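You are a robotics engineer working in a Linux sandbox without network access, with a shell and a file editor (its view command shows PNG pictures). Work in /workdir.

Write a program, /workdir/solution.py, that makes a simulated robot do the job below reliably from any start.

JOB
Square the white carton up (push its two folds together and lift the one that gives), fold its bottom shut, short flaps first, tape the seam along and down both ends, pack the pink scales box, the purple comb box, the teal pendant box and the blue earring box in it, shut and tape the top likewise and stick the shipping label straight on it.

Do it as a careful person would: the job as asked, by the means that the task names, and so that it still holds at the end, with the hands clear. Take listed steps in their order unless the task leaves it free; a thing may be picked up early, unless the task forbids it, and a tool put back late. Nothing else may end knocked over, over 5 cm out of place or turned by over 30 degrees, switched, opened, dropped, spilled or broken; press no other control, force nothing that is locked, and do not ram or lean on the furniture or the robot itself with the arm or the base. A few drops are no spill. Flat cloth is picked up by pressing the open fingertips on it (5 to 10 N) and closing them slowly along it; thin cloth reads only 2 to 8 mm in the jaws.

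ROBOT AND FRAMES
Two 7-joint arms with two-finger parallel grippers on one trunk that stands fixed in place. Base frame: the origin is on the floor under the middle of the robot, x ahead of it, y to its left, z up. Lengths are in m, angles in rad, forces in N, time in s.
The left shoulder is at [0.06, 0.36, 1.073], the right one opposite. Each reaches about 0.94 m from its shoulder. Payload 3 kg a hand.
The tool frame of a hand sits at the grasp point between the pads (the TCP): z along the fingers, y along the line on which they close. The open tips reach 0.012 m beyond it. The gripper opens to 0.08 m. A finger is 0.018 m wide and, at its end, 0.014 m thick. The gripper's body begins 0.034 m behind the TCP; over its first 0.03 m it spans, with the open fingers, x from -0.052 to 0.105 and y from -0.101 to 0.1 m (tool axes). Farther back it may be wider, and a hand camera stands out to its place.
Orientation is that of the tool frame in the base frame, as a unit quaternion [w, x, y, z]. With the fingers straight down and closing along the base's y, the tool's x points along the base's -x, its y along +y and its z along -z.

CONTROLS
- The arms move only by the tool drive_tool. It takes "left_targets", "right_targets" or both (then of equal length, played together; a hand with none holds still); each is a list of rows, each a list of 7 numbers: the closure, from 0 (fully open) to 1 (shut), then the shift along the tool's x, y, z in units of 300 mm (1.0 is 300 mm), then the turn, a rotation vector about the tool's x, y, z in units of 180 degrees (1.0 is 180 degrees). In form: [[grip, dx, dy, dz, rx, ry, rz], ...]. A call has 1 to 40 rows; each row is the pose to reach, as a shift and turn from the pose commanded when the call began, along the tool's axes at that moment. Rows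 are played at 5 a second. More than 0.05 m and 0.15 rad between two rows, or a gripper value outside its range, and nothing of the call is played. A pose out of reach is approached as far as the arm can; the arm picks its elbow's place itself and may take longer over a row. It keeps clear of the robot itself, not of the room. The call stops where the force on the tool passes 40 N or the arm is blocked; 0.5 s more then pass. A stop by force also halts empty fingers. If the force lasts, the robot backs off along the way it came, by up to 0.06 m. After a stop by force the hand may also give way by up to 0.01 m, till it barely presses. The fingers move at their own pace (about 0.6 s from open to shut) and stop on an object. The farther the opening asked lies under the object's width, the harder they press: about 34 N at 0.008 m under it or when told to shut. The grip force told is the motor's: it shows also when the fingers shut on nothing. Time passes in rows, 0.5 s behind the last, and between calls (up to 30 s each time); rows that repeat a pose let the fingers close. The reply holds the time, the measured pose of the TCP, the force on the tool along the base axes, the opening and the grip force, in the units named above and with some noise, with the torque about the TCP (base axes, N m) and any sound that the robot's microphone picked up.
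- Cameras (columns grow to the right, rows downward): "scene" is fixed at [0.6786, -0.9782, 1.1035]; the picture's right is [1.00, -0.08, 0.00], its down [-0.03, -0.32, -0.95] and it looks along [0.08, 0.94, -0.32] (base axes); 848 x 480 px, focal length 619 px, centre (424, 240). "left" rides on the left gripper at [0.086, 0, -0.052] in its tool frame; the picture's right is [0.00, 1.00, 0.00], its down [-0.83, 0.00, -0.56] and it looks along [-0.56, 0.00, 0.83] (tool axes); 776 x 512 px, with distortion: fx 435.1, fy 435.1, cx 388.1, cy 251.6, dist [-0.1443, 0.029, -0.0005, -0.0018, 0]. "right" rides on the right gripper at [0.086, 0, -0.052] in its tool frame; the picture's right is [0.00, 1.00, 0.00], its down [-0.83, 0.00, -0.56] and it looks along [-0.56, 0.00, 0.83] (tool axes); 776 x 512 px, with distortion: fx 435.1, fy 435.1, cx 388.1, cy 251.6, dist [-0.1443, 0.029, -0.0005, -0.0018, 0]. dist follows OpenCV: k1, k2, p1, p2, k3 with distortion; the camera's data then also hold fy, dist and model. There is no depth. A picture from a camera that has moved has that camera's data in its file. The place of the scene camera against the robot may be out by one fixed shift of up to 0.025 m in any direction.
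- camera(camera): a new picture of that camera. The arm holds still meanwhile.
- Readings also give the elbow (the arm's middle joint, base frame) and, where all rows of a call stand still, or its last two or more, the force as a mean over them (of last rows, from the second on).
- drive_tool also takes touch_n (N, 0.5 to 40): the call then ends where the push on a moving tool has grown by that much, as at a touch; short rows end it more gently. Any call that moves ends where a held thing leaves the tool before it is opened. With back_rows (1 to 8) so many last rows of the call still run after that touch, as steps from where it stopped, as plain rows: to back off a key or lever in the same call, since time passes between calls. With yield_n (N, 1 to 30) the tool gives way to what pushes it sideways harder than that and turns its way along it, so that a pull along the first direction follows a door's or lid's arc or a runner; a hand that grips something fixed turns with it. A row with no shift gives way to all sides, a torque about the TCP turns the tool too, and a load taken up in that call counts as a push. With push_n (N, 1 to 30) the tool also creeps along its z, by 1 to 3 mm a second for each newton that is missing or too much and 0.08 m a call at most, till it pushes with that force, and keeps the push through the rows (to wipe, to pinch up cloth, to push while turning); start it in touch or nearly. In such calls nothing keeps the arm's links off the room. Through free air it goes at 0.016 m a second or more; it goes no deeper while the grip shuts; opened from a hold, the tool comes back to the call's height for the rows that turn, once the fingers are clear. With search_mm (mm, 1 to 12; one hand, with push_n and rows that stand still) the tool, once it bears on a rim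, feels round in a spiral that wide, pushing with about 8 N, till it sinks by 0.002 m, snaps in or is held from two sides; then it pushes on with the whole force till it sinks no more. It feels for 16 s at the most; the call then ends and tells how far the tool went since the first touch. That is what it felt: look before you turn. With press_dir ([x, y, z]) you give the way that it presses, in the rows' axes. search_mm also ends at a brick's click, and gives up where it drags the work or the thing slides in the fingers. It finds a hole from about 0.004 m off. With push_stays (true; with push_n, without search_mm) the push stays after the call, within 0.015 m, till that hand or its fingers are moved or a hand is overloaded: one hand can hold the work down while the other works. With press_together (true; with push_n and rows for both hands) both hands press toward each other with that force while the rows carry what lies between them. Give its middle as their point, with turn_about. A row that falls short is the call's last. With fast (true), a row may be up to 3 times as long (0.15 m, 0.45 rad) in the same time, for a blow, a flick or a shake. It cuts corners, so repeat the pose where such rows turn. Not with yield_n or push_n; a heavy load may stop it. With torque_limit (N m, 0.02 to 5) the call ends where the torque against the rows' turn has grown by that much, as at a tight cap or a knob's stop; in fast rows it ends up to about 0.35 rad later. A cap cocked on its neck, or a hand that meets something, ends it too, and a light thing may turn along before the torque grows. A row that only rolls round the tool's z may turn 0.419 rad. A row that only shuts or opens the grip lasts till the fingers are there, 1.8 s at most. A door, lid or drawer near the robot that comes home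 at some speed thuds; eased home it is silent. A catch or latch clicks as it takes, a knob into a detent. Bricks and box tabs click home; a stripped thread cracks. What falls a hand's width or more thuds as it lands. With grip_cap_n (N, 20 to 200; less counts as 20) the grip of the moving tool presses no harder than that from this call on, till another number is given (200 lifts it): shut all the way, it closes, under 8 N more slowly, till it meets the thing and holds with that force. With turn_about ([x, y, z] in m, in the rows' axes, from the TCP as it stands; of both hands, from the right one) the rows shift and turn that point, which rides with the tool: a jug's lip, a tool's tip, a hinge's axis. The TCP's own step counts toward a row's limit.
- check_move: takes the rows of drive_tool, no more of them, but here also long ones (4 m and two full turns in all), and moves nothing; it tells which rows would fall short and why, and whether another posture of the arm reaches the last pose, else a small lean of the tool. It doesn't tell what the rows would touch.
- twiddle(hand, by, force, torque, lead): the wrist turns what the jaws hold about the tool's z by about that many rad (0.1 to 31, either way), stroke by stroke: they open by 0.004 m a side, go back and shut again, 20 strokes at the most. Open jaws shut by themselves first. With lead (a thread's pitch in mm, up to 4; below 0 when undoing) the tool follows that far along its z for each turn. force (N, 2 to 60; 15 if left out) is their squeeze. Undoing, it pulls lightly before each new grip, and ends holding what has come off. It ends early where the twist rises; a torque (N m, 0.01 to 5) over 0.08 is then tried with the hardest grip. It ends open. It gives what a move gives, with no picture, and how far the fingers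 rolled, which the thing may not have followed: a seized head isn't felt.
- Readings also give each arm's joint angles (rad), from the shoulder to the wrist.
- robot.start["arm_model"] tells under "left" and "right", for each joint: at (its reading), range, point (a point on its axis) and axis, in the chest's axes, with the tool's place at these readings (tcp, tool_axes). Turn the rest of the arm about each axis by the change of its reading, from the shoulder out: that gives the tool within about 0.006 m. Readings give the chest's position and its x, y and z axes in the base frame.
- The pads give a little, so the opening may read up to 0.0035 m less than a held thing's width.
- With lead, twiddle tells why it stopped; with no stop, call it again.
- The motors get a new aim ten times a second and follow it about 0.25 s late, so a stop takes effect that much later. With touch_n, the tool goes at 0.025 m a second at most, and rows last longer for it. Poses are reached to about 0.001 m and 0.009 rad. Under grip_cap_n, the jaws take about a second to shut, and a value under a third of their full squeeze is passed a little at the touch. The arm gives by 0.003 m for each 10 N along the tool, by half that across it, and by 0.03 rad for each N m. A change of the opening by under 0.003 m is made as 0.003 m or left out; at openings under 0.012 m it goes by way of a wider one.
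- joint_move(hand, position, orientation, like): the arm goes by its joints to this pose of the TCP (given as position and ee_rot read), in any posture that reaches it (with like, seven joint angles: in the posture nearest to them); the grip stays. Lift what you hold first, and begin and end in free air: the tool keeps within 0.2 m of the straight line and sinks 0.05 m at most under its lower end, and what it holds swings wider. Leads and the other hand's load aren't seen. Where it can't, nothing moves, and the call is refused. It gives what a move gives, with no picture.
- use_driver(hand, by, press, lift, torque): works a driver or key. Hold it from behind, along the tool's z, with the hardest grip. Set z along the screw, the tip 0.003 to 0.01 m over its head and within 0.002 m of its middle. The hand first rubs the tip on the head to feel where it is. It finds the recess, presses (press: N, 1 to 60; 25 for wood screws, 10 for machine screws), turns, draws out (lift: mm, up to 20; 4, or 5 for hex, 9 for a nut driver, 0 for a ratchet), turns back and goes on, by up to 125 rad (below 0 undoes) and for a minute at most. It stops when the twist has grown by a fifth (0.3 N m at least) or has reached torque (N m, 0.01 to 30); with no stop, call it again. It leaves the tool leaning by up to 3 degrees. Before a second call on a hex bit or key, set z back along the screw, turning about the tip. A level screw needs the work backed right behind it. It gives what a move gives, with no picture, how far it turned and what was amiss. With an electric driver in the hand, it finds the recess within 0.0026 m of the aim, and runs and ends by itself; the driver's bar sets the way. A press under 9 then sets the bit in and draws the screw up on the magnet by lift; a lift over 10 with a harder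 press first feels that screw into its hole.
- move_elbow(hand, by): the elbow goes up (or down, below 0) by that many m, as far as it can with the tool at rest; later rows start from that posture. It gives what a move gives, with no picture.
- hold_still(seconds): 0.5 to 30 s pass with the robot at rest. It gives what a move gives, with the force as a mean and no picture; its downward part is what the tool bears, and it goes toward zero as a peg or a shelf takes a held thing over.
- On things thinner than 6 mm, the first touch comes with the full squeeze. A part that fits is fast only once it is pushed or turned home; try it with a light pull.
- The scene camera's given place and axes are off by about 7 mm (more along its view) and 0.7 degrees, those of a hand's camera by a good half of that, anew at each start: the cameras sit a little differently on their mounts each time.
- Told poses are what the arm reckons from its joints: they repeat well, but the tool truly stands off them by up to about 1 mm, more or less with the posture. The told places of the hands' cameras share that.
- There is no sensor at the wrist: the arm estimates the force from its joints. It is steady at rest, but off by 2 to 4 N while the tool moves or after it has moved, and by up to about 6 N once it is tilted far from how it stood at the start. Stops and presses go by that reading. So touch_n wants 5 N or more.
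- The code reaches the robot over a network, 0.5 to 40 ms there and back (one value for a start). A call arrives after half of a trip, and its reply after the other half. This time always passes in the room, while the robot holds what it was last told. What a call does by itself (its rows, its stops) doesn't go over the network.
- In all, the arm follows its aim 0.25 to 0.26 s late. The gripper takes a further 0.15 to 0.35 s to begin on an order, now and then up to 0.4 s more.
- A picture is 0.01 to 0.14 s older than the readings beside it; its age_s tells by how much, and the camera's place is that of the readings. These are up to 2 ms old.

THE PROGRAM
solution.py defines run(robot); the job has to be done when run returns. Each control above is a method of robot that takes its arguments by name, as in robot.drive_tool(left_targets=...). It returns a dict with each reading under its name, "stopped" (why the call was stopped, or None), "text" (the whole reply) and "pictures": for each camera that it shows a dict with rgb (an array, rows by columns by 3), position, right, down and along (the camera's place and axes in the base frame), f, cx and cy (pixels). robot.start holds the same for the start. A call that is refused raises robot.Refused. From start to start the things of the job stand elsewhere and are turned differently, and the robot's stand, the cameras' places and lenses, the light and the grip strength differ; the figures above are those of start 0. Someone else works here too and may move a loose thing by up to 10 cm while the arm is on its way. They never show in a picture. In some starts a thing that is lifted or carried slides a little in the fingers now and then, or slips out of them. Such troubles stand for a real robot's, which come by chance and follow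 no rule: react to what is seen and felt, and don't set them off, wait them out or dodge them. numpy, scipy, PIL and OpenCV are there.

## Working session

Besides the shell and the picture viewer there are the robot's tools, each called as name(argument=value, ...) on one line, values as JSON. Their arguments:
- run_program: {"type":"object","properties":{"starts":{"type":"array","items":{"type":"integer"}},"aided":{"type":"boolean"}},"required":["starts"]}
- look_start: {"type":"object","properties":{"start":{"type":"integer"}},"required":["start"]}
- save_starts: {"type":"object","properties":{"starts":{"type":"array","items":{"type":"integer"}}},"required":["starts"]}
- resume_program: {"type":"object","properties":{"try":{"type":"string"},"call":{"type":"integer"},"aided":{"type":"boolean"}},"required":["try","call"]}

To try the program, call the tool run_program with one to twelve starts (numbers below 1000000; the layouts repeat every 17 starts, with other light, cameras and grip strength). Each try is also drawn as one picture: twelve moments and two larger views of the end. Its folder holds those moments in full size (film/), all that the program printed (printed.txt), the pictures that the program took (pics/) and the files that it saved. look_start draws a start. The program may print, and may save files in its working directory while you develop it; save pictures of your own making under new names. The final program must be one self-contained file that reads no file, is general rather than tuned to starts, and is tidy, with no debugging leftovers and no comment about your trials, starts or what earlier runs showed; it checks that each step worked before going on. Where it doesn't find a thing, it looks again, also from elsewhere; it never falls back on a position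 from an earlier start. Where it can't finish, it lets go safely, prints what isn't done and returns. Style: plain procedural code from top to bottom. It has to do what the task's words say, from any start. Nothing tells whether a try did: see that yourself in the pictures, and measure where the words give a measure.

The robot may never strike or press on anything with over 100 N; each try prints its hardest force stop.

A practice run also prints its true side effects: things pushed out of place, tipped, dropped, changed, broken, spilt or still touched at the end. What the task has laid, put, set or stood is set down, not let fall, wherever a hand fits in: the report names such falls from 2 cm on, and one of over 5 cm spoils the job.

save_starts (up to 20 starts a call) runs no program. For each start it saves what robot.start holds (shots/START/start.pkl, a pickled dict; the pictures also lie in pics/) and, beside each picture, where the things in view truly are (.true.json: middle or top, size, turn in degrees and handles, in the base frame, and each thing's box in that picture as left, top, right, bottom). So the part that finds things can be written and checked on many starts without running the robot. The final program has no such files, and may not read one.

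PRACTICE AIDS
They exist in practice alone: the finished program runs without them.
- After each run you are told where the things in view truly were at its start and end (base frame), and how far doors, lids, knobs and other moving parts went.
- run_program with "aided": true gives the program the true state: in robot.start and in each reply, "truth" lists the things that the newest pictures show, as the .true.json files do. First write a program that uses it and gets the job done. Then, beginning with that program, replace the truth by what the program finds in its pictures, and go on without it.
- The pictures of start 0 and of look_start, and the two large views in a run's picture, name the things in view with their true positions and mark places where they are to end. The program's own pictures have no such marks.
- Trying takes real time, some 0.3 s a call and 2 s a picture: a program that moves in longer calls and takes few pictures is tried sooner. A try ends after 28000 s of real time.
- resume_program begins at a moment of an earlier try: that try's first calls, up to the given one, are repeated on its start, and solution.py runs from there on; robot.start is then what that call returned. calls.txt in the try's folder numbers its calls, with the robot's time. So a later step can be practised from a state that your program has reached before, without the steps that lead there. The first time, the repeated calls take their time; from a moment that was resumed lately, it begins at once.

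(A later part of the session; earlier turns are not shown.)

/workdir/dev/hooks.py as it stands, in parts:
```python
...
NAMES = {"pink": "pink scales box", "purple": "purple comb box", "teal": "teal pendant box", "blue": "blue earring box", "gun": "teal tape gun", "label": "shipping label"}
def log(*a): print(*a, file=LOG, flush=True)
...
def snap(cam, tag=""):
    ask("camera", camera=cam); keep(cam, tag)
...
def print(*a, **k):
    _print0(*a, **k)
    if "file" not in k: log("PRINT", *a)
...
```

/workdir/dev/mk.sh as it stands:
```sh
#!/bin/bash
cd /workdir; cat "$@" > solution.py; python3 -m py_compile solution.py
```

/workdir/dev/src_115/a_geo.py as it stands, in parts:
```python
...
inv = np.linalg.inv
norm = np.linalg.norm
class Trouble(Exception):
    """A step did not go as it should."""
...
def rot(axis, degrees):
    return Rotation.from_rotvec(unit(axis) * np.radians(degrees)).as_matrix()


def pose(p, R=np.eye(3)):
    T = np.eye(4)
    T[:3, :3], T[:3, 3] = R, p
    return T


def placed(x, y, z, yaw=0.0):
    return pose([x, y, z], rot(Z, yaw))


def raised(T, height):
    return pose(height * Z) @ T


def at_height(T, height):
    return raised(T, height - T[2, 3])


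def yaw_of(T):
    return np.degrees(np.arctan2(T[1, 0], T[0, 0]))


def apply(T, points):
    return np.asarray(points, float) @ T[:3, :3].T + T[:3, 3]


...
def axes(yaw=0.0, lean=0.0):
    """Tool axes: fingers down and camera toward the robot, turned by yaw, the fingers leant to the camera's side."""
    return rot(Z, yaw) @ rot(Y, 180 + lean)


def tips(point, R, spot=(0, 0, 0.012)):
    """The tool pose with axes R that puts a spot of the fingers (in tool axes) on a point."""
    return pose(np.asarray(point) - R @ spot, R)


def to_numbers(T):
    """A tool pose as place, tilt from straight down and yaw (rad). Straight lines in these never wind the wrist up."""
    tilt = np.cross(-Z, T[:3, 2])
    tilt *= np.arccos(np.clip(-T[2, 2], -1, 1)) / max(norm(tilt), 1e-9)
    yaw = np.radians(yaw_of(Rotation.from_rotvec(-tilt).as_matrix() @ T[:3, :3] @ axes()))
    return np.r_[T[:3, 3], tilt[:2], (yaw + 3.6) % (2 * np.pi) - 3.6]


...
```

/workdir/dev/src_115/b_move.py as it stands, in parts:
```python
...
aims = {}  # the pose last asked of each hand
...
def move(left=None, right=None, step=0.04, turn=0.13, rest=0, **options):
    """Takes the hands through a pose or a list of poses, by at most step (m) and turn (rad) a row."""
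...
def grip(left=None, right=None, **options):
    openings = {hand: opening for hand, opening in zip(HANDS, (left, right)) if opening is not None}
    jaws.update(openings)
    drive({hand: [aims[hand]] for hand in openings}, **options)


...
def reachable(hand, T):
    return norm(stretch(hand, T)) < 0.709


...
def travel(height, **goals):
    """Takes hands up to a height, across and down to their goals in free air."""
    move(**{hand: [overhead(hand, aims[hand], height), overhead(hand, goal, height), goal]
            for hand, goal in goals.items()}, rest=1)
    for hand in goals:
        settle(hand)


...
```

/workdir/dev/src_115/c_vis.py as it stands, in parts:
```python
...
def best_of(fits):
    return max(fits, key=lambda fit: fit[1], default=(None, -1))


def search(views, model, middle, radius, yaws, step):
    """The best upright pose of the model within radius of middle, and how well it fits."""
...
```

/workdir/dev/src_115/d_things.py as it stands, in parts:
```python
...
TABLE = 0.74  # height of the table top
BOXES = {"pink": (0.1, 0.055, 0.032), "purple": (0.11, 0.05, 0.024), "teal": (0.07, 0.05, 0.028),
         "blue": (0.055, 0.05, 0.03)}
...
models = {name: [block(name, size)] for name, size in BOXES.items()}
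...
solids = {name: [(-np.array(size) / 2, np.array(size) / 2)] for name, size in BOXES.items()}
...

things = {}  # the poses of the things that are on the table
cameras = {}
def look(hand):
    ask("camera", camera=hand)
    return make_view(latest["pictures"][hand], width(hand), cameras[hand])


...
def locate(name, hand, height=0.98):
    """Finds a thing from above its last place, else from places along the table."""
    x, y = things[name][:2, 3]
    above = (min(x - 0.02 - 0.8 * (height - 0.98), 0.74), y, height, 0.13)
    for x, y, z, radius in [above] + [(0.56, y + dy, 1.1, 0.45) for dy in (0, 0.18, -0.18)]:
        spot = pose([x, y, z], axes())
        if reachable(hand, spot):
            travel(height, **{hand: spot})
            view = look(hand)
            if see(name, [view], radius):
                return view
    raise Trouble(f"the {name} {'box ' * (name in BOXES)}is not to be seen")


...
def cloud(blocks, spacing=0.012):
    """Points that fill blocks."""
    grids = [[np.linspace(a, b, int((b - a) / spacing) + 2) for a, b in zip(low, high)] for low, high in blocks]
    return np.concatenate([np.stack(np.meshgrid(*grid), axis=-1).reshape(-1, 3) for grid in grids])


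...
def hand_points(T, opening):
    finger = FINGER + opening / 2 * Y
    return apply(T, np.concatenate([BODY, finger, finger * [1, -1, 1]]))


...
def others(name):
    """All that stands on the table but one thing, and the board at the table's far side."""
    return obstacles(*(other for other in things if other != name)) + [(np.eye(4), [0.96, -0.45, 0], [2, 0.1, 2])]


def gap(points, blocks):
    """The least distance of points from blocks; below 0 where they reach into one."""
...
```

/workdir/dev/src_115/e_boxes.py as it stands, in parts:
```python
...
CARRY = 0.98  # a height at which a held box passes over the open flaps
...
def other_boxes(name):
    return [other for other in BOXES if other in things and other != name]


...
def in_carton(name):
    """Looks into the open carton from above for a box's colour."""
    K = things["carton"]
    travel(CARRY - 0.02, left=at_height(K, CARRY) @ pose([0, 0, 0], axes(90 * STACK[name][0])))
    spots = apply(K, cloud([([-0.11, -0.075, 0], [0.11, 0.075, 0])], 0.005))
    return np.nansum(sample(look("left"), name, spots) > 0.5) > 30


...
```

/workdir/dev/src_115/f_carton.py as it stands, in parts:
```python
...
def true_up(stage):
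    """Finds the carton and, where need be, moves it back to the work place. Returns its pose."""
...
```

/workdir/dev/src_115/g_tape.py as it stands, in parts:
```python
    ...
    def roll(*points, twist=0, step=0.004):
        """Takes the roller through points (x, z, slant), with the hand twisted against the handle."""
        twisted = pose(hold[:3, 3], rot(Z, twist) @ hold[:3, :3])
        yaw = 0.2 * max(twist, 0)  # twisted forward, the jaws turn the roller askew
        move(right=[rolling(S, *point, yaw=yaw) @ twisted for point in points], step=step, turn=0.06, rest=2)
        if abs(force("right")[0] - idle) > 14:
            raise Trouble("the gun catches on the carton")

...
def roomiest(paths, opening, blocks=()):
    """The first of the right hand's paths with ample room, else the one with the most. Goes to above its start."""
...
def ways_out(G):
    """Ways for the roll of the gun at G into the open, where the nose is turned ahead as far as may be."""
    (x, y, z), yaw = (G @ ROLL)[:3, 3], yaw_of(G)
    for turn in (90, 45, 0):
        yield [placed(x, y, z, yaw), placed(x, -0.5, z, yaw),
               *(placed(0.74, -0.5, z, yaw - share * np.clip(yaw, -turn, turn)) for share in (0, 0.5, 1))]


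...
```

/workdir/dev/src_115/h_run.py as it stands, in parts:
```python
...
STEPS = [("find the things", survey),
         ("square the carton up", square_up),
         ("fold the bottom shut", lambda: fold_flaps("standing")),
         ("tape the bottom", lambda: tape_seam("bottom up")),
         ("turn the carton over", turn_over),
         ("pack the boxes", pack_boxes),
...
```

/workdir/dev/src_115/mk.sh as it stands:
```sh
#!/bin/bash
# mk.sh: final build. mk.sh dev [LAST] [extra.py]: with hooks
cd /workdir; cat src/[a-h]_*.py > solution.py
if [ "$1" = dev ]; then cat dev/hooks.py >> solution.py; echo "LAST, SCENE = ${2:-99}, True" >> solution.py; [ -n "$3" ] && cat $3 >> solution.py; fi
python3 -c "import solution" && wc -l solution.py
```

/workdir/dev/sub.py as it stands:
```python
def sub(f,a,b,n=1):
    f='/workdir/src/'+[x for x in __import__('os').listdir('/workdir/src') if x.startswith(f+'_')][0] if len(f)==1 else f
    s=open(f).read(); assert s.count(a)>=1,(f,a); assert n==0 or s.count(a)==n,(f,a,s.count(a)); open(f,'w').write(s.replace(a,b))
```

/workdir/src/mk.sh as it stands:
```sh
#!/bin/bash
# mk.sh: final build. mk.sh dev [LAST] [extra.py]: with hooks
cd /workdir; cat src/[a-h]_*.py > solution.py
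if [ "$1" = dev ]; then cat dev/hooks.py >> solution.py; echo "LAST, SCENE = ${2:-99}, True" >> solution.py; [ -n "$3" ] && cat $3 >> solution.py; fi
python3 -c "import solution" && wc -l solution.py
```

```bash
cd /workdir && PYTHONPATH=dev python3 - <<'E'
from sub import sub
sub('b', '''def park(hand):''', '''def slide(hand, path, below, press):
    """Feels for a thing down to below the path's start, presses on it by so much more and draws it along the path."""
    touched = move(**{hand: raised(path[0], -below)}, step=0.002, touch_n=5)
    if touched:
        height = aims[hand][2, 3] - press
        move(**{hand: [at_height(T, height) for T in path]}, step=0.008, turn=0.06, rest=1)
    return touched


def park(hand):''')
sub('d', '''def shape_carton(stage, T):''', '''def find_fallen(title, hand, places, middle, ways):
    """Looks from some places for a thing that may lie in several ways, each a pose and a model. Returns its pose."""
    views, fits = [], []
    for x, y in places:
        travel(1.08, **{hand: pose([x, y, 1.08], axes())})
        views.append(look(hand))
    for A, parts in ways:
        model = [(colour, apply(A, points), a @ A[:3, :3].T, b @ A[:3, :3].T) for colour, points, a, b in parts]
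        T, fit = search(views, model, np.array(middle), 0.3, np.arange(-180, 180, 9), 0.008)
        fits.append((T @ A, fit))
    T, fit = best_of(fits)
    if fit < 0.4:
        raise Trouble(f"the {title} is not to be seen")
    return T


def shape_carton(stage, T):''')
sub('g', '''    """Looks from three places for the gun, which may lie on either side or stand on its roll. Returns its pose."""
    views = []
    for x, y in ((0.52, -0.55), (0.55, -0.28), (0.72, -0.3)):
        travel(1.08, right=pose([x, y, 1.08], axes()))
        views.append(look("right"))
''', '''    """The pose of the gun, which may lie on either side or stand on its roll."""
''')
sub('g', '''    fits = []
    for A, parts in ways:
        model = [(colour, apply(A, points), a @ A[:3, :3].T, b @ A[:3, :3].T) for colour, points, a, b in parts]
        T, fit = search(views, model, np.array([0.78, -0.38, TABLE + 0.029]), 0.3, np.arange(-180, 180, 9), 0.008)
        fits.append((T @ A, fit))
    G, fit = best_of(fits)
    if fit < 0.4:
        raise Trouble("the tape gun is not to be seen")
    return G
''', '''    places = ((0.52, -0.55), (0.55, -0.28), (0.72, -0.3))
    return find_fallen("tape gun", "right", places, (0.78, -0.38, TABLE + 0.029), ways)
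''')
sub('g', '''    path = roomiest([[T @ spot for T in way] for way in ways_out(G) for spot in spots], 0.05)
    if move(right=raised(path[0], -0.012), step=0.003, touch_n=5):
        height = aims["right"][2, 3] - 0.005
        move(right=[at_height(T, height) for T in path], step=0.008, turn=0.06, rest=1)
''', '''    slide("right", roomiest([[T @ spot for T in way] for way in ways_out(G) for spot in spots], 0.05), 0.012, 0.005)
''')
sub('e', '''def drag_path(name, keep_out, to_grasp):''', '''def is_free(T, blocks):
    """Whether the left hand, nearly shut, can be at T."""
    points = hand_points(T, 0.02)
    return (-170 < np.degrees(to_numbers(T)[5]) < 70 and reachable("left", T)
            and min(gap(points, blocks), points[:, 2].min() - TABLE) > 0.008)


def may_go(name, goal, blocks):
    """Whether a box at a goal would be clear of the blocks, and not drawn out to the table's edges."""
    x, y = things[name][:2, 3]
    return (goal[0, 3] >= min(x, 0.62) and goal[1, 3] <= max(y, 0.32)
            and gap(apply(goal, cloud(solids[name])), blocks) >= 0.012)


def drag_path(name, keep_out, to_grasp):''')
sub('e', '''    length, _, height = BOXES[name]

    def is_free(T):
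        points = hand_points(T, 0.02)
        return (-170 < np.degrees(to_numbers(T)[5]) < 70 and reachable("left", T)
                and min(gap(points, blocks), points[:, 2].min() - TABLE) > 0.008)

''', '''    length, _, height = BOXES[name]
''')
sub('e', "if is_free(T) and is_free(raised(T, 0.05))]", "if is_free(T, blocks) and is_free(raised(T, 0.05), blocks)]")
sub('e', "        if x + dx < min(x, 0.62) or y + dy > max(y, 0.32) or gap(apply(goal, outline), blocks + keep_out) < 0.012:\n", "        if not may_go(name, goal, blocks + keep_out):\n")
sub('e', "all(map(is_free, path[::-1]))", "all(is_free(T, blocks) for T in path[::-1])")
sub('e', '''    if move(left=raised(path[0], -0.006), step=0.002, touch_n=5):
        height = aims["left"][2, 3] - 0.0025
        try:
            move(left=[at_height(T, height) for T in path], step=0.008, turn=0.06, rest=1)
            things[name] = path[-1] @ inv(path[0]) @ things[name]
        except Trouble as trouble:
            print(f"The {name} box did not slide all the way, because {trouble}.")
''', '''    try:
        if slide("left", path, 0.006, 0.0025):
            things[name] = path[-1] @ inv(path[0]) @ things[name]
    except Trouble as trouble:
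        print(f"The {name} box did not slide all the way, because {trouble}.")
''')
sub('e', '''def pick_box(name):''', '''def toppling_path(name, B):
    """Tool poses that draw a box, which leans or stands at B, over by its top onto a broad face."""
    corners, blocks = apply(B, cloud(solids[name], 1)), others(name)
    top = corners[corners[:, 2] > corners[:, 2].max() - 0.003].mean(0)
    for way in np.degrees(np.arctan2(B[1, 2], B[0, 2])) + np.array([0, 180, 30, -30, 150, -150, 60, -60, 120, -120]):
        pull = rot(Z, way) @ X
        for lean in (0, -25, 25, -40, 40) if may_go(name, pose(0.07 * pull) @ B, blocks) else ():
            for turn in (0, 180, 30, -30, 150, -150):
                path = [tips(top + far * pull, axes(way + turn, lean), (-0.009 * np.sign(lean), 0, 0.012))
                        for far in (0.006, 0.036, 0.066)]
                if all(is_free(T, blocks) for T in [*path, raised(path[0], 0.05)]):
                    return path
    raise Trouble(f"there is no room to lay the {name} box flat")


def lay_box_flat(name):
    """Finds a box that has fallen, and gets it to lie on a broad face."""
    turns = [pose([0, 0, 0], rot(axis, angle)) for axis in (X, Y) for angle in (0, 22, 45, 68, 90)]
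    ways = [(raised(A, -apply(A, cloud(solids[name], 1))[:, 2].min()), models[name]) for A in turns]
    grip(left=0)
    for _ in range(6):
        B = find_fallen(f"{name} box", "left", ((0.55, 0.05), (0.55, 0.28), (0.7, 0.12)), (0.72, 0.15, TABLE), ways)
        things[name] = placed(*B[:2, 3], TABLE + BOXES[name][2] / 2, yaw_of(B))
        if B[2, 2] > 0.99:
            return
        path = toppling_path(name, B)
        travel(CARRY, left=raised(path[0], 0.015))
        slide("left", path, 0.02, 0.0015)
        move(left=raised(aims["left"], 0.05))


def pick_box(name):''')
sub('e', '''            things[name] = placed(*aims["left"][:2, 3], TABLE + BOXES[name][2] / 2)
            if in_carton(name):
                break
''', '''            if in_carton(name):
                break
            lay_box_flat(name)
''')
E
awk 'length>120' src/*.py; src/mk.sh; grep -n "####" runs/1[01]*/log.txt | grep "STEP 5" | head; ls runs | tail -40 | tr '\n' ' '
```

```text
1514 solution.py
runs/100_start37/log.txt:411:#### STEP 5 pack the boxes at call 237 t497 real 773
runs/100_start59/log.txt:388:#### STEP 5 pack the boxes at call 221 t481 real 758
runs/100_start61/log.txt:419:#### STEP 5 pack the boxes at call 238 t503 real 809
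runs/102_start63/log.txt:427:#### STEP 5 pack the boxes at call 248 t519 real 629
runs/102_start68/log.txt:551:#### STEP 5 pack the boxes at call 325 t682 real 818
runs/102_start69/log.txt:365:#### STEP 5 pack the boxes at call 207 t447 real 566
runs/102_start70/log.txt:386:#### STEP 5 pack the boxes at call 219 t466 real 588
runs/102_start71/log.txt:401:#### STEP 5 pack the boxes at call 227 t473 real 585
runs/102_start72/log.txt:403:#### STEP 5 pack the boxes at call 231 t489 real 602
runs/103_start15/log.txt:404:#### STEP 5 pack the boxes at call 233 t503 real 578
101_start62 101_start63 101_start64 101_start65 101_start66 101_start67 102_start63 102_start68 102_start69 102_start70 102_start71 102_start72 103_start15 103_start43 103_start47 103_start73 103_start74 103_start8 104_start45 105_start8 106_start45 107_start45 108_start74 109_start74 110_start75 110_start76 110_start77 110_start78 110_start79 110_start80 111_start77 112_start77 113_start77 114_start77 115_start81 115_start82 115_start83 115_start84 115_start85 115_start86 
```

```bash
cd /workdir && PYTHONPATH=dev python3 - <<'E'
from sub import sub
sub('e', '''    """Finds a box that has fallen, and gets it to lie on a broad face."""
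    turns = [pose([0, 0, 0], rot(axis, angle)) for axis in (X, Y) for angle in (0, 22, 45, 68, 90)]
    ways = [(raised(A, -apply(A, cloud(solids[name], 1))[:, 2].min()), models[name]) for A in turns]
    grip(left=0)
    for _ in range(6):
        B = find_fallen(f"{name} box", "left", ((0.55, 0.05), (0.55, 0.28), (0.7, 0.12)), (0.72, 0.15, TABLE), ways)
        things[name] = placed(*B[:2, 3], TABLE + BOXES[name][2] / 2, yaw_of(B))
        if B[2, 2] > 0.99:
            return
''', '''    """Finds a box that has fallen, and gets it to lie on the table on a broad face."""
    turns = [pose([0, 0, 0], rot(axis, angle)) for axis in (X, Y) for angle in (0, 22, 45, 68, 90)]
    rests = [raised(A, -apply(A, cloud(solids[name], 1))[:, 2].min()) for A in turns]
    ways = [(A, models[name]) for A in [*rests, raised(rests[0], 0.028)]]  # the last one is on another box
    grip(left=0)
    for _ in range(6):
        B = find_fallen(f"{name} box", "left", ((0.55, 0.05), (0.55, 0.28), (0.7, 0.12)), (0.72, 0.15, TABLE), ways)
        things[name] = placed(*B[:2, 3], TABLE + BOXES[name][2] / 2, yaw_of(B))
        if B[2, 3] < things[name][2, 3] + 0.002:
            return
''')
sub('e', '''    """Tool poses that draw a box, which leans or stands at B, over by its top onto a broad face."""''', '''    """Tool poses that draw a box at B by its top till it comes down on a broad face."""''')
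E
cat > dev/x_box.py <<'E'

FROM = "102_start69"
_fd0 = find_fallen
def find_fallen(title, *a):
    B = _fd0(title, *a); t = D["T"].get(NAMES.get(title.split()[0]))
    log("FOUND", title, B[:3, 3].round(3), "tilt %.0f" % np.degrees(np.arccos(B[2, 2])), "xz %.2f" % B[2, 0], t and (t["centre"], t["yaw"], t["tilt"])); return B
def drop_test():
    rng = np.random.default_rng(SEED)
    true_up("open"); park("right")
    for name, kind in PLAN:
        log("#### TEST", name, kind)
        try:
            pick_box(name)
            G = inv(aims["left"]) @ things[name]
            for _ in range(20000):
                near = "near" in kind
                x, y = rng.uniform(0.62, 0.76), (rng.uniform(-0.03, 0.0) if near else rng.uniform(0.05, 0.25))
                R = axes(rng.uniform(-160, 60), -rng.uniform(55, 70) if "end" in kind else 0) @ rot(X, rng.choice([-1, 1]) * rng.uniform(50, 62) if "side" in kind else 0)
                z = TABLE + rng.uniform(0.03, 0.11)
                T = pose([x, y, z], R) @ inv(G)
                if "on" in kind.split():
                    o = things[rng.choice(other_boxes(name))]; T = pose(o[:3, 3] + [rng.uniform(-.03, .03), rng.uniform(-.03, .03), 0.045], R) @ inv(G)
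                pts = apply(T @ G, cloud(solids[name])); hp = hand_points(T, 0.08)
                if is_free(T, others(name)) and gap(hp, others(name)) > 0.008 and hp[:, 2].min() > TABLE + 0.008 and gap(pts, others(name)) > 0.004 and pts[:, 2].min() > TABLE + 0.004 and min(pts[:, 2].min(), hp[:, 2].min()) < TABLE + (0.06 if "on" in kind.split() else 0.015) and reachable("left", at_height(T, CARRY)) and gap(hand_points(at_height(T, CARRY), 0.08), others(name)) > 0.005 and hp[:, 1].max() < 0.4 and T[1, 2] < 0.3:
                    break
            else:
                log("no drop pose"); T = aims["left"]
            travel(CARRY, left=T); grip(left=0.08); move(left=aims["left"] @ pose(-0.05 * Z), step=0.01)
            lay_box_flat(name)
        except Trouble as e:
            log("TROUBLE", e); print("TROUBLE", name, kind, e); grip(left=0.08); park("left"); snap("left", "trouble")
STEPS[5] = ("drop test", drop_test)
SEED = 1
PLAN = [("blue", "side"), ("blue", "end near"), ("pink", "side"), ("purple", "side near"), ("teal", "end"), ("pink", "on"), ("teal", "side near"), ("purple", "end"), ("blue", "on"), ("blue", "side near"), ("pink", "end near")]
E
awk 'length>120' src/*.py; src/mk.sh dev 6 dev/x_box.py
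```

```text
1649 solution.py
```

resume_program(try="102_start69", call=207, aided=true)

```text
start 69: the program ran to its end; ended at 535 s after 45 calls; force stops 0; side effects: none; picture: runs/116_start69/film.png
truly, at the start (base frame, m): white carton middle [0.72, -0.195, 0.742], turned -86.0 degrees; pink scales box middle [0.758, 0.228, 0.756], turned -58.0 degrees; white carton inside top [0.676, -0.198, 0.828], turned -86.0 degrees; purple comb box middle [0.76, 0.058, 0.752], turned -134.0 degrees; teal pendant box middle [0.657, 0.129, 0.754], turned 80.0 degrees; blue earring box middle [0.901, 0.206, 0.755], turned -23.0 degrees; shipping label middle [0.899, 0.033, 0.815], turned -85.0 degrees; white carton back bottom flap middle [0.638, -0.371, 0.752], turned to 0.0 degrees (shut 90.0, open 0.0); white carton front bottom flap middle [0.627, -0.201, 0.742], turned to 0.0 degrees (shut 90.0, open 0.0); white carton right bottom flap middle [0.645, -0.406, 0.745], turned to -0.0 degrees (shut 90.0, open 0.0); white carton left bottom flap middle [0.628, -0.166, 0.749], turned to 0.0 degrees (shut 90.0, open 0.0); white carton back wall middle [0.732, -0.364, 0.752], turned to 178.0 degrees (shut 90.0, open 0.0); white carton right wall middle [0.734, -0.4, 0.745], turned to 2.0 degrees (shut 90.0, open 0.0); white carton left wall middle [0.718, -0.16, 0.749], turned to 2.0 degrees (shut 90.0, open 0.0); white carton back top flap middle [0.826, -0.358, 0.752], turned to 0.0 degrees (shut 90.0, open 0.0); white carton right top flap middle [0.824, -0.393, 0.745], turned to -0.0 degrees (shut 90.0, open 0.0)
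truly, at the end (base frame, m): white carton middle [0.646, -0.052, 0.792], turned 1.0 degrees; pink scales box middle [0.757, 0.228, 0.756], turned -58.0 degrees; purple comb box middle [0.76, 0.058, 0.752], turned -134.0 degrees; teal pendant box middle [0.657, 0.129, 0.754], turned 80.0 degrees; blue earring box middle [0.971, 0.15, 0.755], turned -23.0 degrees; shipping label middle [0.899, 0.033, 0.815], turned -85.0 degrees; white carton front top flap middle [0.646, -0.052, 0.886], turned to 0.8 degrees (shut 90.0, open 0.0); white carton back top flap middle [0.642, -0.225, 0.886], turned to 0.5 degrees (shut 90.0, open 0.0); white carton left top flap middle [0.522, -0.14, 0.882], turned to 0.1 degrees (shut 90.0, open 0.0); white carton back wall middle [0.642, -0.225, 0.792], turned to 88.1 degrees (shut 90.0, open 0.0); white carton right top flap middle [0.766, -0.138, 0.882], turned to 0.0 degrees (shut 90.0, open 0.0); white carton left wall middle [0.522, -0.14, 0.792], turned to 91.9 degrees (shut 90.0, open 0.0); white carton front bottom flap middle [0.646, -0.095, 0.742], turned to 90.2 degrees (shut 90.0, open 0.0); teal tape gun middle [0.839, -0.617, 0.769], turned -22.0 degrees
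truly, parts that move: white carton back bottom flap turns from 90 (shut) to 0 (open) degrees: 0 at the start, 0 to 90.3 on the way, 90.2 at the end; white carton front bottom flap turns from 90 (shut) to 0 (open) degrees: 0 at the start, 0 to 90.3 on the way, 90.2 at the end; white carton right bottom flap turns from 90 (shut) to 0 (open) degrees: -0 at the start, -0 to 154.1 on the way, 90 at the end; white carton left bottom flap turns from 90 (shut) to 0 (open) degrees: 0 at the start, 0 to 162.5 on the way, 90.6 at the end; white carton back wall turns from 90 (shut) to 0 (open) degrees: 178 at the start, 45 to 178 on the way, 88.1 at the end; white carton right wall turns from 90 (shut) to 0 (open) degrees: 2 at the start, 2 to 135 on the way, 91.9 at the end; white carton left wall turns from 90 (shut) to 0 (open) degrees: 2 at the start, 2 to 135 on the way, 91.9 at the end; white carton back top flap turns from 90 (shut) to 0 (open) degrees: 0 at the start, 0 to 1.4 on the way, 0.5 at the end
TROUBLE blue side there is no room to take the blue box
TROUBLE blue end near there is no room to take the blue box
TROUBLE pink side the arm stopped: stopped in row 5 (left hand): the arm was blocked (forearm on something outside); the commanded pose is now the measured one
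TROUBLE drop test the arm stopped: stopped in row 4 (left hand): the arm was blocked (forearm on something outside); the commanded pose is now the measured one
```

```bash
cd /workdir && grep -v "pic v" runs/116_start69/log.txt | cut -c1-230 | tail -42; grep -n "blue\[" runs/102_start69/log.txt | cut -c1-260 | head -12
```

```text
   see teal True 0.78 [0.656  0.1296] -100.5 err [-1  1  0] -0 0.2s
TROUBLE there is no room to take the blue box
PRINT TROUBLE blue end near there is no room to take the blue box
228 t489 drop_test/grip:171 l[740, 151, 979] F[0, 0, -2] T0.00 w80.0 e19,125
229 t491 park/travel:219 l[580, 221, 1079] F[0, 0, -2] T-0.06 w80.0 e39,139
     = C[.646 -.052 .792] y1.0 t90 lw=92
#### TEST pink side
231 t494 locate/travel:219 l[736, 228, 979] F[-2, 0, -2] T-0.18 w80.0 e42,127
     = C[.646 -.052 .792] y1.0 t90 fb=90 lw=92
   see pink True 1.00 [0.7568 0.2276] -57.7 err [-1  0  0] 0 0.2s
   see purple True 1.00 [0.7594 0.0575] 46.6 err [-1  0  0] 1 0.2s
   see teal True 0.83 [0.6561 0.1281] -100.2 err [-1 -1  0] -0 0.2s
   see blue True 1.00 [0.97   0.1502] -23.2 err [-1  0  0] -0 0.2s
233 t495 pick_box/grip:171 l[736, 229, 979] F[-2, 0, -2] T-0.19 w71.0 e42,127
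234 t499 hover/travel:219 l[772, 203, 807] F[-1, -1, -2] T-0.18 w71.0 e42,115
     = C[.646 -.052 .792] y1.0 t90 Bb=90 fb=90 lw=92
235 t500 travel/settle:179 l[772, 204, 808] F[0, -1, -2] T-0.14 w71.0 e42,115
   see pink True 0.85 [0.7595 0.2254] -57.4 err [ 2 -3  0] 1 0.2s
237 t501 drop_test/pick_box:750 l[774, 202, 798] F[1, 0, -1] T0.02 w71.0 e42,114
238 t503 drop_test/pick_box:751 l[775, 202, 763] F[0, 0, -3] T-0.20 w71.0 e42,111
239 t505 pick_box/grip:171 l[774, 202, 763] F[0, 0, -1] T-0.01 w54.0 e42,111
     = pink[.758 .228 .756] y-57.0 t0
no drop pose
240 t518 drop_test/travel:219 l[774, 202, 763] F[0, -1, -2] T-0.18 w54.0 e42,111
     = pink[.757 .228 .756] y-58.0 t0
241 t519 drop_test/grip:171 l[774, 202, 763] F[0, -1, 0] T-0.15 w80.0 e42,111
242 t520 drop_test:1643 l[774, 202, 813] F[0, -1, -1] T-0.24 w80.0 e43,114
243 t524 lay_box_flat/grip:171 l[774, 202, 813] F[0, 1, 0] T-0.16 w0.0 e43,114
244 t528 find_fallen/travel:219 l[548, 50, 1078] F[0, 2, 0] T-0.02 w0.0 e40,135
245 t529 travel/settle:179 l[549, 50, 1080] F[0, 0, 0] T0.05 w0.0 e40,135
     = C[.646 -.052 .792] y1.0 t90 Bb=90 lb=91 lw=92 rb=90
247 t532 find_fallen/travel:219 l[548, 146, 1081] F[0, 0, -1] T-0.12 w0.0 e43,137 the left forearm leant on something, up to 104 N hardest press of base, trunk or arm so far: 34 N stops so far: 1 stopped in row 5 (left hand): the 
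     = C[.646 -.052 .792] y1.0 t90 lb=91 lw=92
TROUBLE the arm stopped: stopped in row 5 (left hand): the arm was blocked (forearm on something outside); the commanded pose is now the measured one
PRINT TROUBLE pink side the arm stopped: stopped in row 5 (left hand): the arm was blocked (forearm on something outside); the commanded pose is now the measured one
248 t533 drop_test/grip:171 l[548, 146, 1081] F[-1, 1, -1] T-0.16 w79.8 e43,137 hardest press of base, trunk or arm so far: 34 N stops so far: 1
249 t535 park/travel:219 l[559, 172, 1081] F[-1, -1, -1] T-0.11 w79.8 e43,137 the left forearm leant on something, up to 40 N hardest press of base, trunk or arm so far: 34 N stops so far: 2 stopped in row 4 (left hand): the arm w
     = C[.646 -.052 .792] y1.0 t90 lw=92
TROUBLE the arm stopped: stopped in row 4 (left hand): the arm was blocked (forearm on something outside); the commanded pose is now the measured one [('drop_test', 1646), ('park', 1613), ('park', 236), ('travel', 219), ('move', 1
[[1.843, -0.363, -1.375, 2.096, -0.393, 1.14, 0.635], [-0.438, -0.052, 0.213, 2.105, 0.007, 1.087, -0.225]] [[0.164, 0.4321, 1.3741], [0.125, -0.3709, 1.393]]
PRINT TROUBLE drop test the arm stopped: stopped in row 4 (left hand): the arm was blocked (forearm on something outside); the commanded pose is now the measured one
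     = C[.646 -.052 .792] y1.0 t90 fb=90 lw=92
3:     = C[.72 -.195 .742] y-86.0 t0 ; pink[.758 .228 .756] y-58.0 t0; purple[.76 .058 .752] y-134.0 t0; teal[.657 .129 .754] y80.0 t0; blue[.901 .206 .755] y-23.0 t0; label[.899 .033 .815] y-85.0 t0
521:     = blue[.902 .206 .755] y-23.0 t0
523:     = C[.645 -.052 .792] y0.0 t90 Bb=90 lw=92; blue[.842 .205 .755] y-22.0 t0
525:     = blue[.841 .206 .755] y-22.0 t0
540:     = blue[.841 .205 .755] y-22.0 t0
542:     = blue[.641 -.104 .979] y91.0 t0
544:     = blue[.642 -.104 .959] y91.0 t0
546:     = blue[.641 -.104 .827] y91.0 t0
548:     = blue[.641 -.104 .818] y91.0 t0
550:     = blue[.641 -.104 .816] y91.0 t4
573:     = C[.644 -.052 .792] y0.0 t90 Bb=90 fb=90 lt=61 lw=92 rt=62; purple[.641 -.139 .789] y91.0 t4; blue[.64 -.104 .816] y90.0 t4
575:     = C[.643 -.052 .792] y0.0 t90 Bb=90 fb=90 lt=156 lw=92 rt=162; purple[.64 -.139 .789] y91.0 t4; blue[.639 -.104 .816] y91.0 t4
```

```bash
cd /workdir && head -36 runs/116_start69/log.txt | grep -v "pic v" | cut -c1-150; python3 - <<'E'
import re,glob
for f in sorted(glob.glob('/workdir/runs/10[023]_*/log.txt')):
    step=0; mx={}
    for l in open(f):
        m=re.match(r'#### STEP (\d)',l)
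        if m: step=int(m[1])
        m=re.search(r'^\d+ t\d+ (\S+):\d+ l\[(\d+), (-?\d+), (\d+)\].*? e(-?\d+),(\d+)',l)
        if m and int(m[5])>mx.get(step,(0,))[0]: mx[step]=(int(m[5]),m[1].split('/')[0])
    print(f.split('/')[-2], ' '.join('%d:%d(%s)'%(s,v[0],v[1][:6]) for s,v in mx.items()))
E
```

```text
#### STEP 5 drop test at call 207 t446 real 0
     = C[.646 -.052 .792] y1.0 t90 Bb=90 fb=90 lb=91 lw=92; pink[.758 .228 .756] y-58.0 t0; purple[.76 .058 .752] y-134.0 t0; teal[.657 .129 .754] y80
209 t448 locate_carton/travel:219 l[646, 141, 931] F[-2, 2, -2] T-0.27 w69.8 e27,127 r[644, -419, 930] F[0, -1, 0] T-0.11 w69.9 e-50,125
     = C[.646 -.052 .792] y1.0 t90 Bb=90 fb=90 lw=92
210 t449 travel/settle:179 l[645, 142, 930] F[-1, 3, -2] T-0.22 w69.8 e27,127
     = gun[.839 -.617 .769] y-22.0 t0
   fit 0.89 [ 0.6455 -0.1438] 0.5
   fit 0.87 [ 0.6377 -0.1383] 0.5
   carton seen [ 0.6416 -0.141 ] 0.5
213 t456 park/travel:219 r[580, -480, 1080] F[0, 0, 0] T0.03 w69.9 e-37,139
   joints [-0.44 -0.05  0.21  2.1   0.01  1.09 -0.23]
#### TEST blue side
214 t463 locate/travel:219 l[740, 206, 981] F[0, 1, -2] T-0.04 w69.8 e20,127
     = C[.646 -.052 .792] y1.0 t90 fb=90 lw=92
   see blue True 1.00 [0.8989 0.2062] -21.3 err [-2  0  0] 2 0.2s
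   see pink True 1.00 [0.7561 0.2283] -57.4 err [-2  0  0] 1 0.2s
   see purple True 1.00 [0.7589 0.0579] 46.7 err [-1  0  0] 1 0.2s
   see teal True 0.79 [0.6556 0.1284] -100.2 err [-1 -1  0] -0 0.2s
216 t466 drag_box/grip:171 l[739, 206, 980] F[0, 0, -3] T0.04 w19.5 e20,126
217 t469 hover/travel:219 l[900, 205, 825] F[0, -2, -1] T-0.22 w19.5 e25,111
     = blue[.946 .17 .755] y-23.0 t0
     = C[.646 -.052 .792] y1.0 t90 lw=92; blue[.947 .17 .755] y-23.0 t0
   see blue True 0.99 [0.9455 0.1701] -24.6 err [-1  0  0] -2 0.3s
219 t471 drag_box/hover:673 l[900, 205, 980] F[-1, 2, -3] T-0.30 w19.5 e25,119
     = blue[.971 .15 .755] y-23.0 t0
220 t474 locate/travel:219 l[739, 170, 981] F[0, 2, -1] T-0.11 w19.5 e19,126
     = C[.646 -.052 .792] y1.0 t90 Bb=90 lw=92
     = C[.646 -.052 .792] y1.0 t90 Bb=90 fb=90 lw=92
   see blue True 0.99 [0.9689 0.1503] -22.0 err [-2  0  0] 1 0.2s
TROUBLE there is no room to take the blue box
100_start37 0:36(survey) 1:31(drag_b) 2:36(fold_f) 3:35(park) 4:35(locate) 5:30(pack_b) 6:32(fold_f) 7:39(park) 8:38(locate)
100_start59 0:35(survey) 1:31(lay_ou) 2:36(fold_f) 3:36(park) 4:35(locate) 5:28(hover) 6:33(fold_f) 7:38(park) 8:38(locate)
100_start61 0:36(survey) 1:31(lay_ou) 2:36(fold_f) 3:36(park) 4:35(locate) 5:27(locate) 6:32(fold_f) 7:38(park) 8:38(locate)
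102_start63 0:36(survey) 1:31(lay_ou) 2:37(fold_f) 3:36(park) 4:36(locate) 5:30(locate) 6:32(fold_f) 7:38(park) 8:38(locate)
102_start68 0:36(survey) 1:32(locate) 2:37(fold_f) 3:36(park) 4:35(locate) 5:27(locate) 6:32(fold_f) 7:38(park) 8:38(locate)
102_start69 0:36(survey) 1:31(lay_ou) 2:37(fold_f) 3:36(park) 4:36(locate) 5:27(locate) 6:32(fold_f) 7:38(park) 8:38(locate)
102_start70 0:36(survey) 1:31(drag_b) 2:36(fold_f) 3:36(park) 4:35(locate) 5:27(locate) 6:32(fold_f) 7:38(park) 8:38(locate)
102_start71 0:35(survey) 1:32(lay_ou) 2:36(fold_f) 3:36(park) 4:35(locate) 5:30(travel) 6:32(fold_f) 7:39(park) 8:39(locate)
102_start72 0:35(survey) 1:32(lay_ou) 2:36(fold_f) 3:36(park) 4:35(locate) 5:30(pack_b) 6:33(fold_f) 7:39(park) 8:39(locate)
103_start15 0:35(survey) 1:31(drag_b) 2:37(fold_f) 3:36(park) 4:36(locate) 5:31(locate) 6:32(fold_f) 7:38(park) 8:38(locate)
103_start43 0:35(survey) 1:32(lay_ou) 2:36(fold_f) 3:36(park) 4:36(locate) 5:36(locate) 6:33(fold_f) 7:39(park) 8:39(locate)
103_start47 0:36(survey) 1:31(drag_b) 2:37(fold_f) 3:36(park) 4:36(locate) 5:27(locate) 6:32(fold_f) 7:40(park)
103_start73 0:35(survey) 1:32(lay_ou) 2:36(fold_f) 3:36(park) 4:36(locate) 5:29(hover) 6:32(fold_f) 7:38(park) 8:38(locate)
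103_start74 0:36(survey) 1:31(drag_b) 2:37(fold_f) 3:35(park) 4:35(locate) 5:34(locate) 6:32(fold_f) 7:39(park) 8:39(locate)
103_start8 0:36(survey) 1:31(lay_ou) 2:36(fold_f) 3:36(park) 4:36(locate) 5:28(hover) 6:32(fold_f) 7:27(locate)
```

```bash
cd /workdir && for r in 103_start43 103_start74; do awk '/STEP 5/,/STEP 6/' runs/$r/log.txt | grep "^[0-9]" | grep -B3 -A9 " e3[3-9]" | sed 's/ F\[.*w[0-9.]* / /' | cut -c1-90 | head -24; echo; done; python3 - <<'E'
import re,glob,numpy as np
# all moves of boxes not caused by the robot: big jumps between truth lines in hover
for f in sorted(glob.glob('/workdir/runs/*/log.txt')):
    last={}; prev=''
    for l in open(f):
        if re.match(r'\d+ t',l): prev=l
        for n,x,y,z in re.findall(r'(pink|purple|teal|blue|gun|label)\[(\S+) (\S+) (\S+)\]',l):
            p=np.array([float(x),float(y),float(z)])
            if n in last and np.linalg.norm(p-last[n])>0.02 and abs(p[2]-last[n][2])<0.002 and p[2]<0.82 and re.search(r' (hover/travel|locate/travel|\w+/hover)',prev) and n!='gun':
                print(f.split('/')[-2],n,last[n][:2],p[:2],prev.split()[2])
            last[n]=p
E
```

```text
270 t569 pack_boxes/stow_box:698 l[639, -109, 960] e12,122
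271 t570 in_carton/travel:198 l[639, -136, 979] e12,121
272 t571 travel/settle:177 l[641, -138, 980] e12,121
274 t575 locate/travel:198 l[569, 366, 981] e36,139
275 t576 travel/settle:177 l[567, 366, 981] e36,139
277 t578 pick_box/grip:169 l[567, 366, 981] e36,139
278 t582 hover/travel:198 l[586, 373, 801] e26,131
280 t583 pack_boxes/pick_box:670 l[588, 372, 791] e26,130
281 t586 pack_boxes/pick_box:671 l[588, 372, 756] e25,128
282 t587 pick_box/grip:169 l[588, 373, 756] e25,128
283 t592 stow_box/travel:198 l[641, -110, 980] e14,124
284 t593 pack_boxes/stow_box:689 l[642, -165, 960] e13,118
285 t599 pack_boxes/stow_box:690 l[642, -165, 828] e11,113
286 t601 pack_boxes/stow_box:696 l[642, -166, 819] e11,113 TOUCH
287 t602 stow_box/grip:169 l[642, -166, 819] e11,113

292 t635 pack_boxes/stow_box:698 l[641, -109, 960] e11,121
293 t636 in_carton/travel:198 l[642, -137, 979] e11,120
294 t637 travel/settle:177 l[642, -137, 980] e11,120
296 t641 locate/travel:198 l[554, 246, 981] e34,139
297 t642 travel/settle:177 l[556, 247, 980] e34,139
299 t643 pick_box/grip:169 l[556, 247, 981] e34,139
300 t649 hover/travel:198 l[581, 252, 801] e21,130
301 t650 travel/settle:177 l[583, 251, 802] e21,130
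303 t651 pack_boxes/pick_box:670 l[583, 251, 791] e21,130
304 t654 pack_boxes/pick_box:671 l[583, 251, 757] e21,128
305 t656 pick_box/grip:169 l[583, 251, 757] e21,128
306 t660 stow_box/travel:198 l[643, -108, 981] e13,123
307 t661 pack_boxes/stow_box:689 l[644, -164, 962] e12,118
308 t667 pack_boxes/stow_box:690 l[644, -164, 829] e11,113
309 t669 pack_boxes/stow_box:696 l[644, -165, 820] e11,112 TOUCH

082_start7 pink [0.647 0.144] [0.636 0.086] hover/travel:198
083_start11 blue [0.723 0.165] [0.742 0.219] hover/travel:198
083_start3 teal [0.65  0.256] [0.688 0.212] hover/travel:198
084_start15 purple [0.676 0.067] [0.734 0.068] hover/travel:198
085_start20 teal [0.65  0.256] [0.667 0.195] hover/travel:198
085_start20 teal [0.668 0.192] [0.675 0.165] pick_box/hover:605
086_start46 blue [0.64  0.204] [0.699 0.225] hover/travel:198
087_start50 teal [0.651 0.248] [0.645 0.19 ] hover/travel:198
087_start51 blue [0.684 0.168] [0.676 0.216] hover/travel:198
087_start51 blue [0.675 0.221] [0.666 0.265] drag_box/hover:605
092_start47 pink [0.59  0.014] [0.638 0.043] hover/travel:198
093_start47 pink [0.59  0.014] [0.636 0.048] hover/travel:198
093_start47 pink [0.637 0.049] [0.657 0.064] drag_box/hover:605
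093_start50 pink [0.647 0.139] [0.633 0.09 ] hover/travel:198
102_start69 pink [0.758 0.228] [0.808 0.19 ] hover/travel:198
102_start69 pink [0.81  0.188] [0.829 0.173] pick_box/hover:623
103_start15 teal [0.603 0.249] [0.64  0.297] hover/travel:198
103_start47 pink [0.59  0.014] [0.64  0.041] hover/travel:198
103_start47 pink [0.642 0.042] [0.665 0.055] drag_box/hover:623
103_start73 teal [0.655 0.281] [0.675 0.222] hover/travel:198
103_start73 teal [0.677 0.219] [0.684 0.199] pick_box/hover:623
116_start69 blue [0.901 0.206] [0.946 0.17 ] hover/travel:219
116_start69 blue [0.947 0.17 ] [0.971 0.15 ] drag_box/hover:673
```

```bash
cd /workdir && PYTHONPATH=dev python3 - <<'E'
from sub import sub
sub('d', '''things = {}  # the poses''', '''LOOKOUT = {"left": 0.98, "right": 1.08}  # heights to search from; any higher, the left elbow swings out to the wall

things = {}  # the poses''')
sub('d', "[(0.56, y + dy, 1.1, 0.45) for dy in (0, 0.18, -0.18)]", "[(0.57, min(y + dy, 0.3), LOOKOUT[hand], 0.45) for dy in (0, 0.18, -0.18)]")
sub('d', "travel(1.08, **{hand: pose([x, y, 1.08], axes())})", "travel(LOOKOUT[hand], **{hand: pose([x, y, LOOKOUT[hand]], axes())})")
sub('e', "((0.55, 0.05), (0.55, 0.28), (0.7, 0.12))", "((0.58, 0.05), (0.58, 0.24), (0.7, 0.12))")
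sub('/workdir/dev/x_box.py', 'grip(left=0.08); park("left"); snap', 'grip(left=0.08); snap')
sub('/workdir/dev/x_box.py', '(0.06 if "on" in kind.split() else 0.015)', '(0.06 if "on" in kind.split() else 0.015 + _ * 2e-6)')
sub('/workdir/dev/x_box.py', 'PLAN = [("blue", "side"), ("blue", "end near"), ("pink", "side"),', 'PLAN = [("pink", "side"), ("blue", "side"), ("blue", "end near"),')
E
awk 'length>120' src/*.py; src/mk.sh dev 6 dev/x_box.py
```

```text
1651 solution.py
```

resume_program(try="102_start69", call=207, aided=true)

```text
start 69: the program ran to its end; ended at 1099 s after 259 calls; force stops 0; side effects: none; picture: runs/117_start69/film.png
truly, at the start (base frame, m): white carton middle [0.72, -0.195, 0.742], turned -86.0 degrees; pink scales box middle [0.758, 0.228, 0.756], turned -58.0 degrees; white carton inside top [0.676, -0.198, 0.828], turned -86.0 degrees; purple comb box middle [0.76, 0.058, 0.752], turned -134.0 degrees; teal pendant box middle [0.657, 0.129, 0.754], turned 80.0 degrees; blue earring box middle [0.901, 0.206, 0.755], turned -23.0 degrees; shipping label middle [0.899, 0.033, 0.815], turned -85.0 degrees; white carton back bottom flap middle [0.638, -0.371, 0.752], turned to 0.0 degrees (shut 90.0, open 0.0); white carton front bottom flap middle [0.627, -0.201, 0.742], turned to 0.0 degrees (shut 90.0, open 0.0); white carton right bottom flap middle [0.645, -0.406, 0.745], turned to -0.0 degrees (shut 90.0, open 0.0); white carton left bottom flap middle [0.628, -0.166, 0.749], turned to 0.0 degrees (shut 90.0, open 0.0); white carton back wall middle [0.732, -0.364, 0.752], turned to 178.0 degrees (shut 90.0, open 0.0); white carton right wall middle [0.734, -0.4, 0.745], turned to 2.0 degrees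 (shut 90.0, open 0.0); white carton left wall middle [0.718, -0.16, 0.749], turned to 2.0 degrees (shut 90.0, open 0.0); white carton back top flap middle [0.826, -0.358, 0.752], turned to 0.0 degrees (shut 90.0, open 0.0); white carton right top flap middle [0.824, -0.393, 0.745], turned to -0.0 degrees (shut 90.0, open 0.0)
truly, at the end (base frame, m): white carton middle [0.646, -0.052, 0.792], turned 1.0 degrees; pink scales box middle [0.788, 0.193, 0.756], turned -55.0 degrees; purple comb box middle [0.703, 0.076, 0.752], turned -133.0 degrees; teal pendant box middle [0.658, 0.272, 0.754], turned 79.0 degrees; blue earring box middle [0.841, 0.266, 0.755], turned 9.0 degrees; shipping label middle [0.899, 0.033, 0.815], turned -85.0 degrees; white carton front top flap middle [0.646, -0.052, 0.886], turned to 0.8 degrees (shut 90.0, open 0.0); white carton right top flap middle [0.766, -0.138, 0.882], turned to 0.0 degrees (shut 90.0, open 0.0); label feeder middle [0.925, 0.036, 0.777], turned -85.0 degrees; white carton right wall middle [0.766, -0.138, 0.792], turned to 91.9 degrees (shut 90.0, open 0.0); white carton front bottom flap middle [0.646, -0.095, 0.742], turned to 90.2 degrees (shut 90.0, open 0.0); white carton back top flap middle [0.642, -0.225, 0.886], turned to 0.5 degrees (shut 90.0, open 0.0); white carton left top flap middle [0.522, -0.14, 0.882], turned to 0.1 degrees (shut 90.0, open 0.0); white carton left wall middle [0.522, -0.14, 0.792], turned to 91.9 degrees (shut 90.0, open 0.0); white carton left bottom flap middle [0.565, -0.141, 0.746], turned to 90.6 degrees (shut 90.0, open 0.0); white carton back wall middle [0.642, -0.225, 0.792], turned to 88.1 degrees (shut 90.0, open 0.0)
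truly, parts that move: white carton back bottom flap turns from 90 (shut) to 0 (open) degrees: 0 at the start, 0 to 90.2 on the way, 90.2 at the end; white carton front bottom flap turns from 90 (shut) to 0 (open) degrees: 0 at the start, 0 to 90.2 on the way, 90.2 at the end; white carton right bottom flap turns from 90 (shut) to 0 (open) degrees: -0 at the start, -0 to -0 on the way, -0 at the end; white carton left bottom flap turns from 90 (shut) to 0 (open) degrees: 0 at the start, 0 to 90.6 on the way, 90.6 at the end; white carton back wall turns from 90 (shut) to 0 (open) degrees: 178 at the start, 88.1 to 178 on the way, 88.1 at the end; white carton right wall turns from 90 (shut) to 0 (open) degrees: 2 at the start, 2 to 91.9 on the way, 91.9 at the end; white carton left wall turns from 90 (shut) to 0 (open) degrees: 2 at the start, 2 to 91.9 on the way, 91.9 at the end; white carton back top flap turns from 90 (shut) to 0 (open) degrees: 0 at the start, 0 to 0.5 on the way, 0.5 at the end
```

```bash
cd /workdir && cat > dev/bx.sh <<'E'
#!/bin/bash
grep -E "TEST|FOUND|TROUBLE|no drop|lay_box_flat/slide|leant" runs/$1/log.txt | sed -E 's/ T-?[0-9.]+ w[0-9.]+//; s/lay_box_flat\///' | cut -c1-150
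grep -oE " l\[.* e[0-9]+," runs/$1/log.txt | grep -oE "w[0-9.]+ e[0-9]+" | grep -oE "e[0-9]+" | sort -u | tail -3 | tr '\n' ' '
E
chmod +x dev/bx.sh; dev/bx.sh 117_start69
```

```text
#### TEST pink side
no drop pose
FOUND pink box [0.787 0.193 0.756] tilt 0 xz 0.00 ([0.789, 0.193, 0.756], -55.0, 0)
#### TEST blue side
no drop pose
FOUND blue box [0.839 0.266 0.755] tilt 0 xz 0.00 ([0.841, 0.266, 0.755], 7.0, 0)
#### TEST blue end near
no drop pose
FOUND blue box [0.839 0.267 0.755] tilt 0 xz 0.00 ([0.841, 0.266, 0.755], 7.0, 0)
#### TEST purple side near
no drop pose
FOUND purple box [0.702 0.076 0.752] tilt 0 xz 0.00 ([0.703, 0.076, 0.752], -133.0, 0)
#### TEST teal end
no drop pose
FOUND teal box [0.656 0.271 0.754] tilt 0 xz 0.00 ([0.659, 0.271, 0.754], 79.0, 0)
#### TEST pink on
no drop pose
FOUND pink box [0.787 0.193 0.756] tilt 0 xz 0.00 ([0.789, 0.193, 0.756], -55.0, 0)
#### TEST teal side near
no drop pose
FOUND teal box [0.656 0.272 0.754] tilt 0 xz 0.00 ([0.658, 0.272, 0.754], 79.0, 0)
#### TEST purple end
no drop pose
FOUND purple box [0.701 0.076 0.752] tilt 0 xz 0.00 ([0.703, 0.076, 0.752], -133.0, 0)
#### TEST blue on
no drop pose
FOUND blue box [0.839 0.267 0.755] tilt 0 xz 0.00 ([0.841, 0.266, 0.755], 8.0, 0)
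#### TEST blue side near
no drop pose
FOUND blue box [0.839 0.267 0.755] tilt 0 xz 0.00 ([0.841, 0.266, 0.755], 9.0, 0)
#### TEST pink end near
no drop pose
FOUND pink box [0.786 0.193 0.756] tilt 0 xz 0.00 ([0.788, 0.193, 0.756], -55.0, 0)
e27 e28 e29 
```

```bash
cd /workdir && PYTHONPATH=dev python3 - <<'E'
from sub import sub
sub('/workdir/dev/x_box.py', 'T = pose([x, y, z], R) @ inv(G)', 'T = tips([x, y, z], R, G[:3, 3])')
sub('/workdir/dev/x_box.py', 'T = pose(o[:3, 3] + [rng.uniform(-.03, .03), rng.uniform(-.03, .03), 0.045], R) @ inv(G)', 'T = tips(o[:3, 3] + [rng.uniform(-.03, .03), rng.uniform(-.03, .03), 0.045], R, G[:3, 3])')
E
src/mk.sh dev 6 dev/x_box.py
```

```text
1651 solution.py
```

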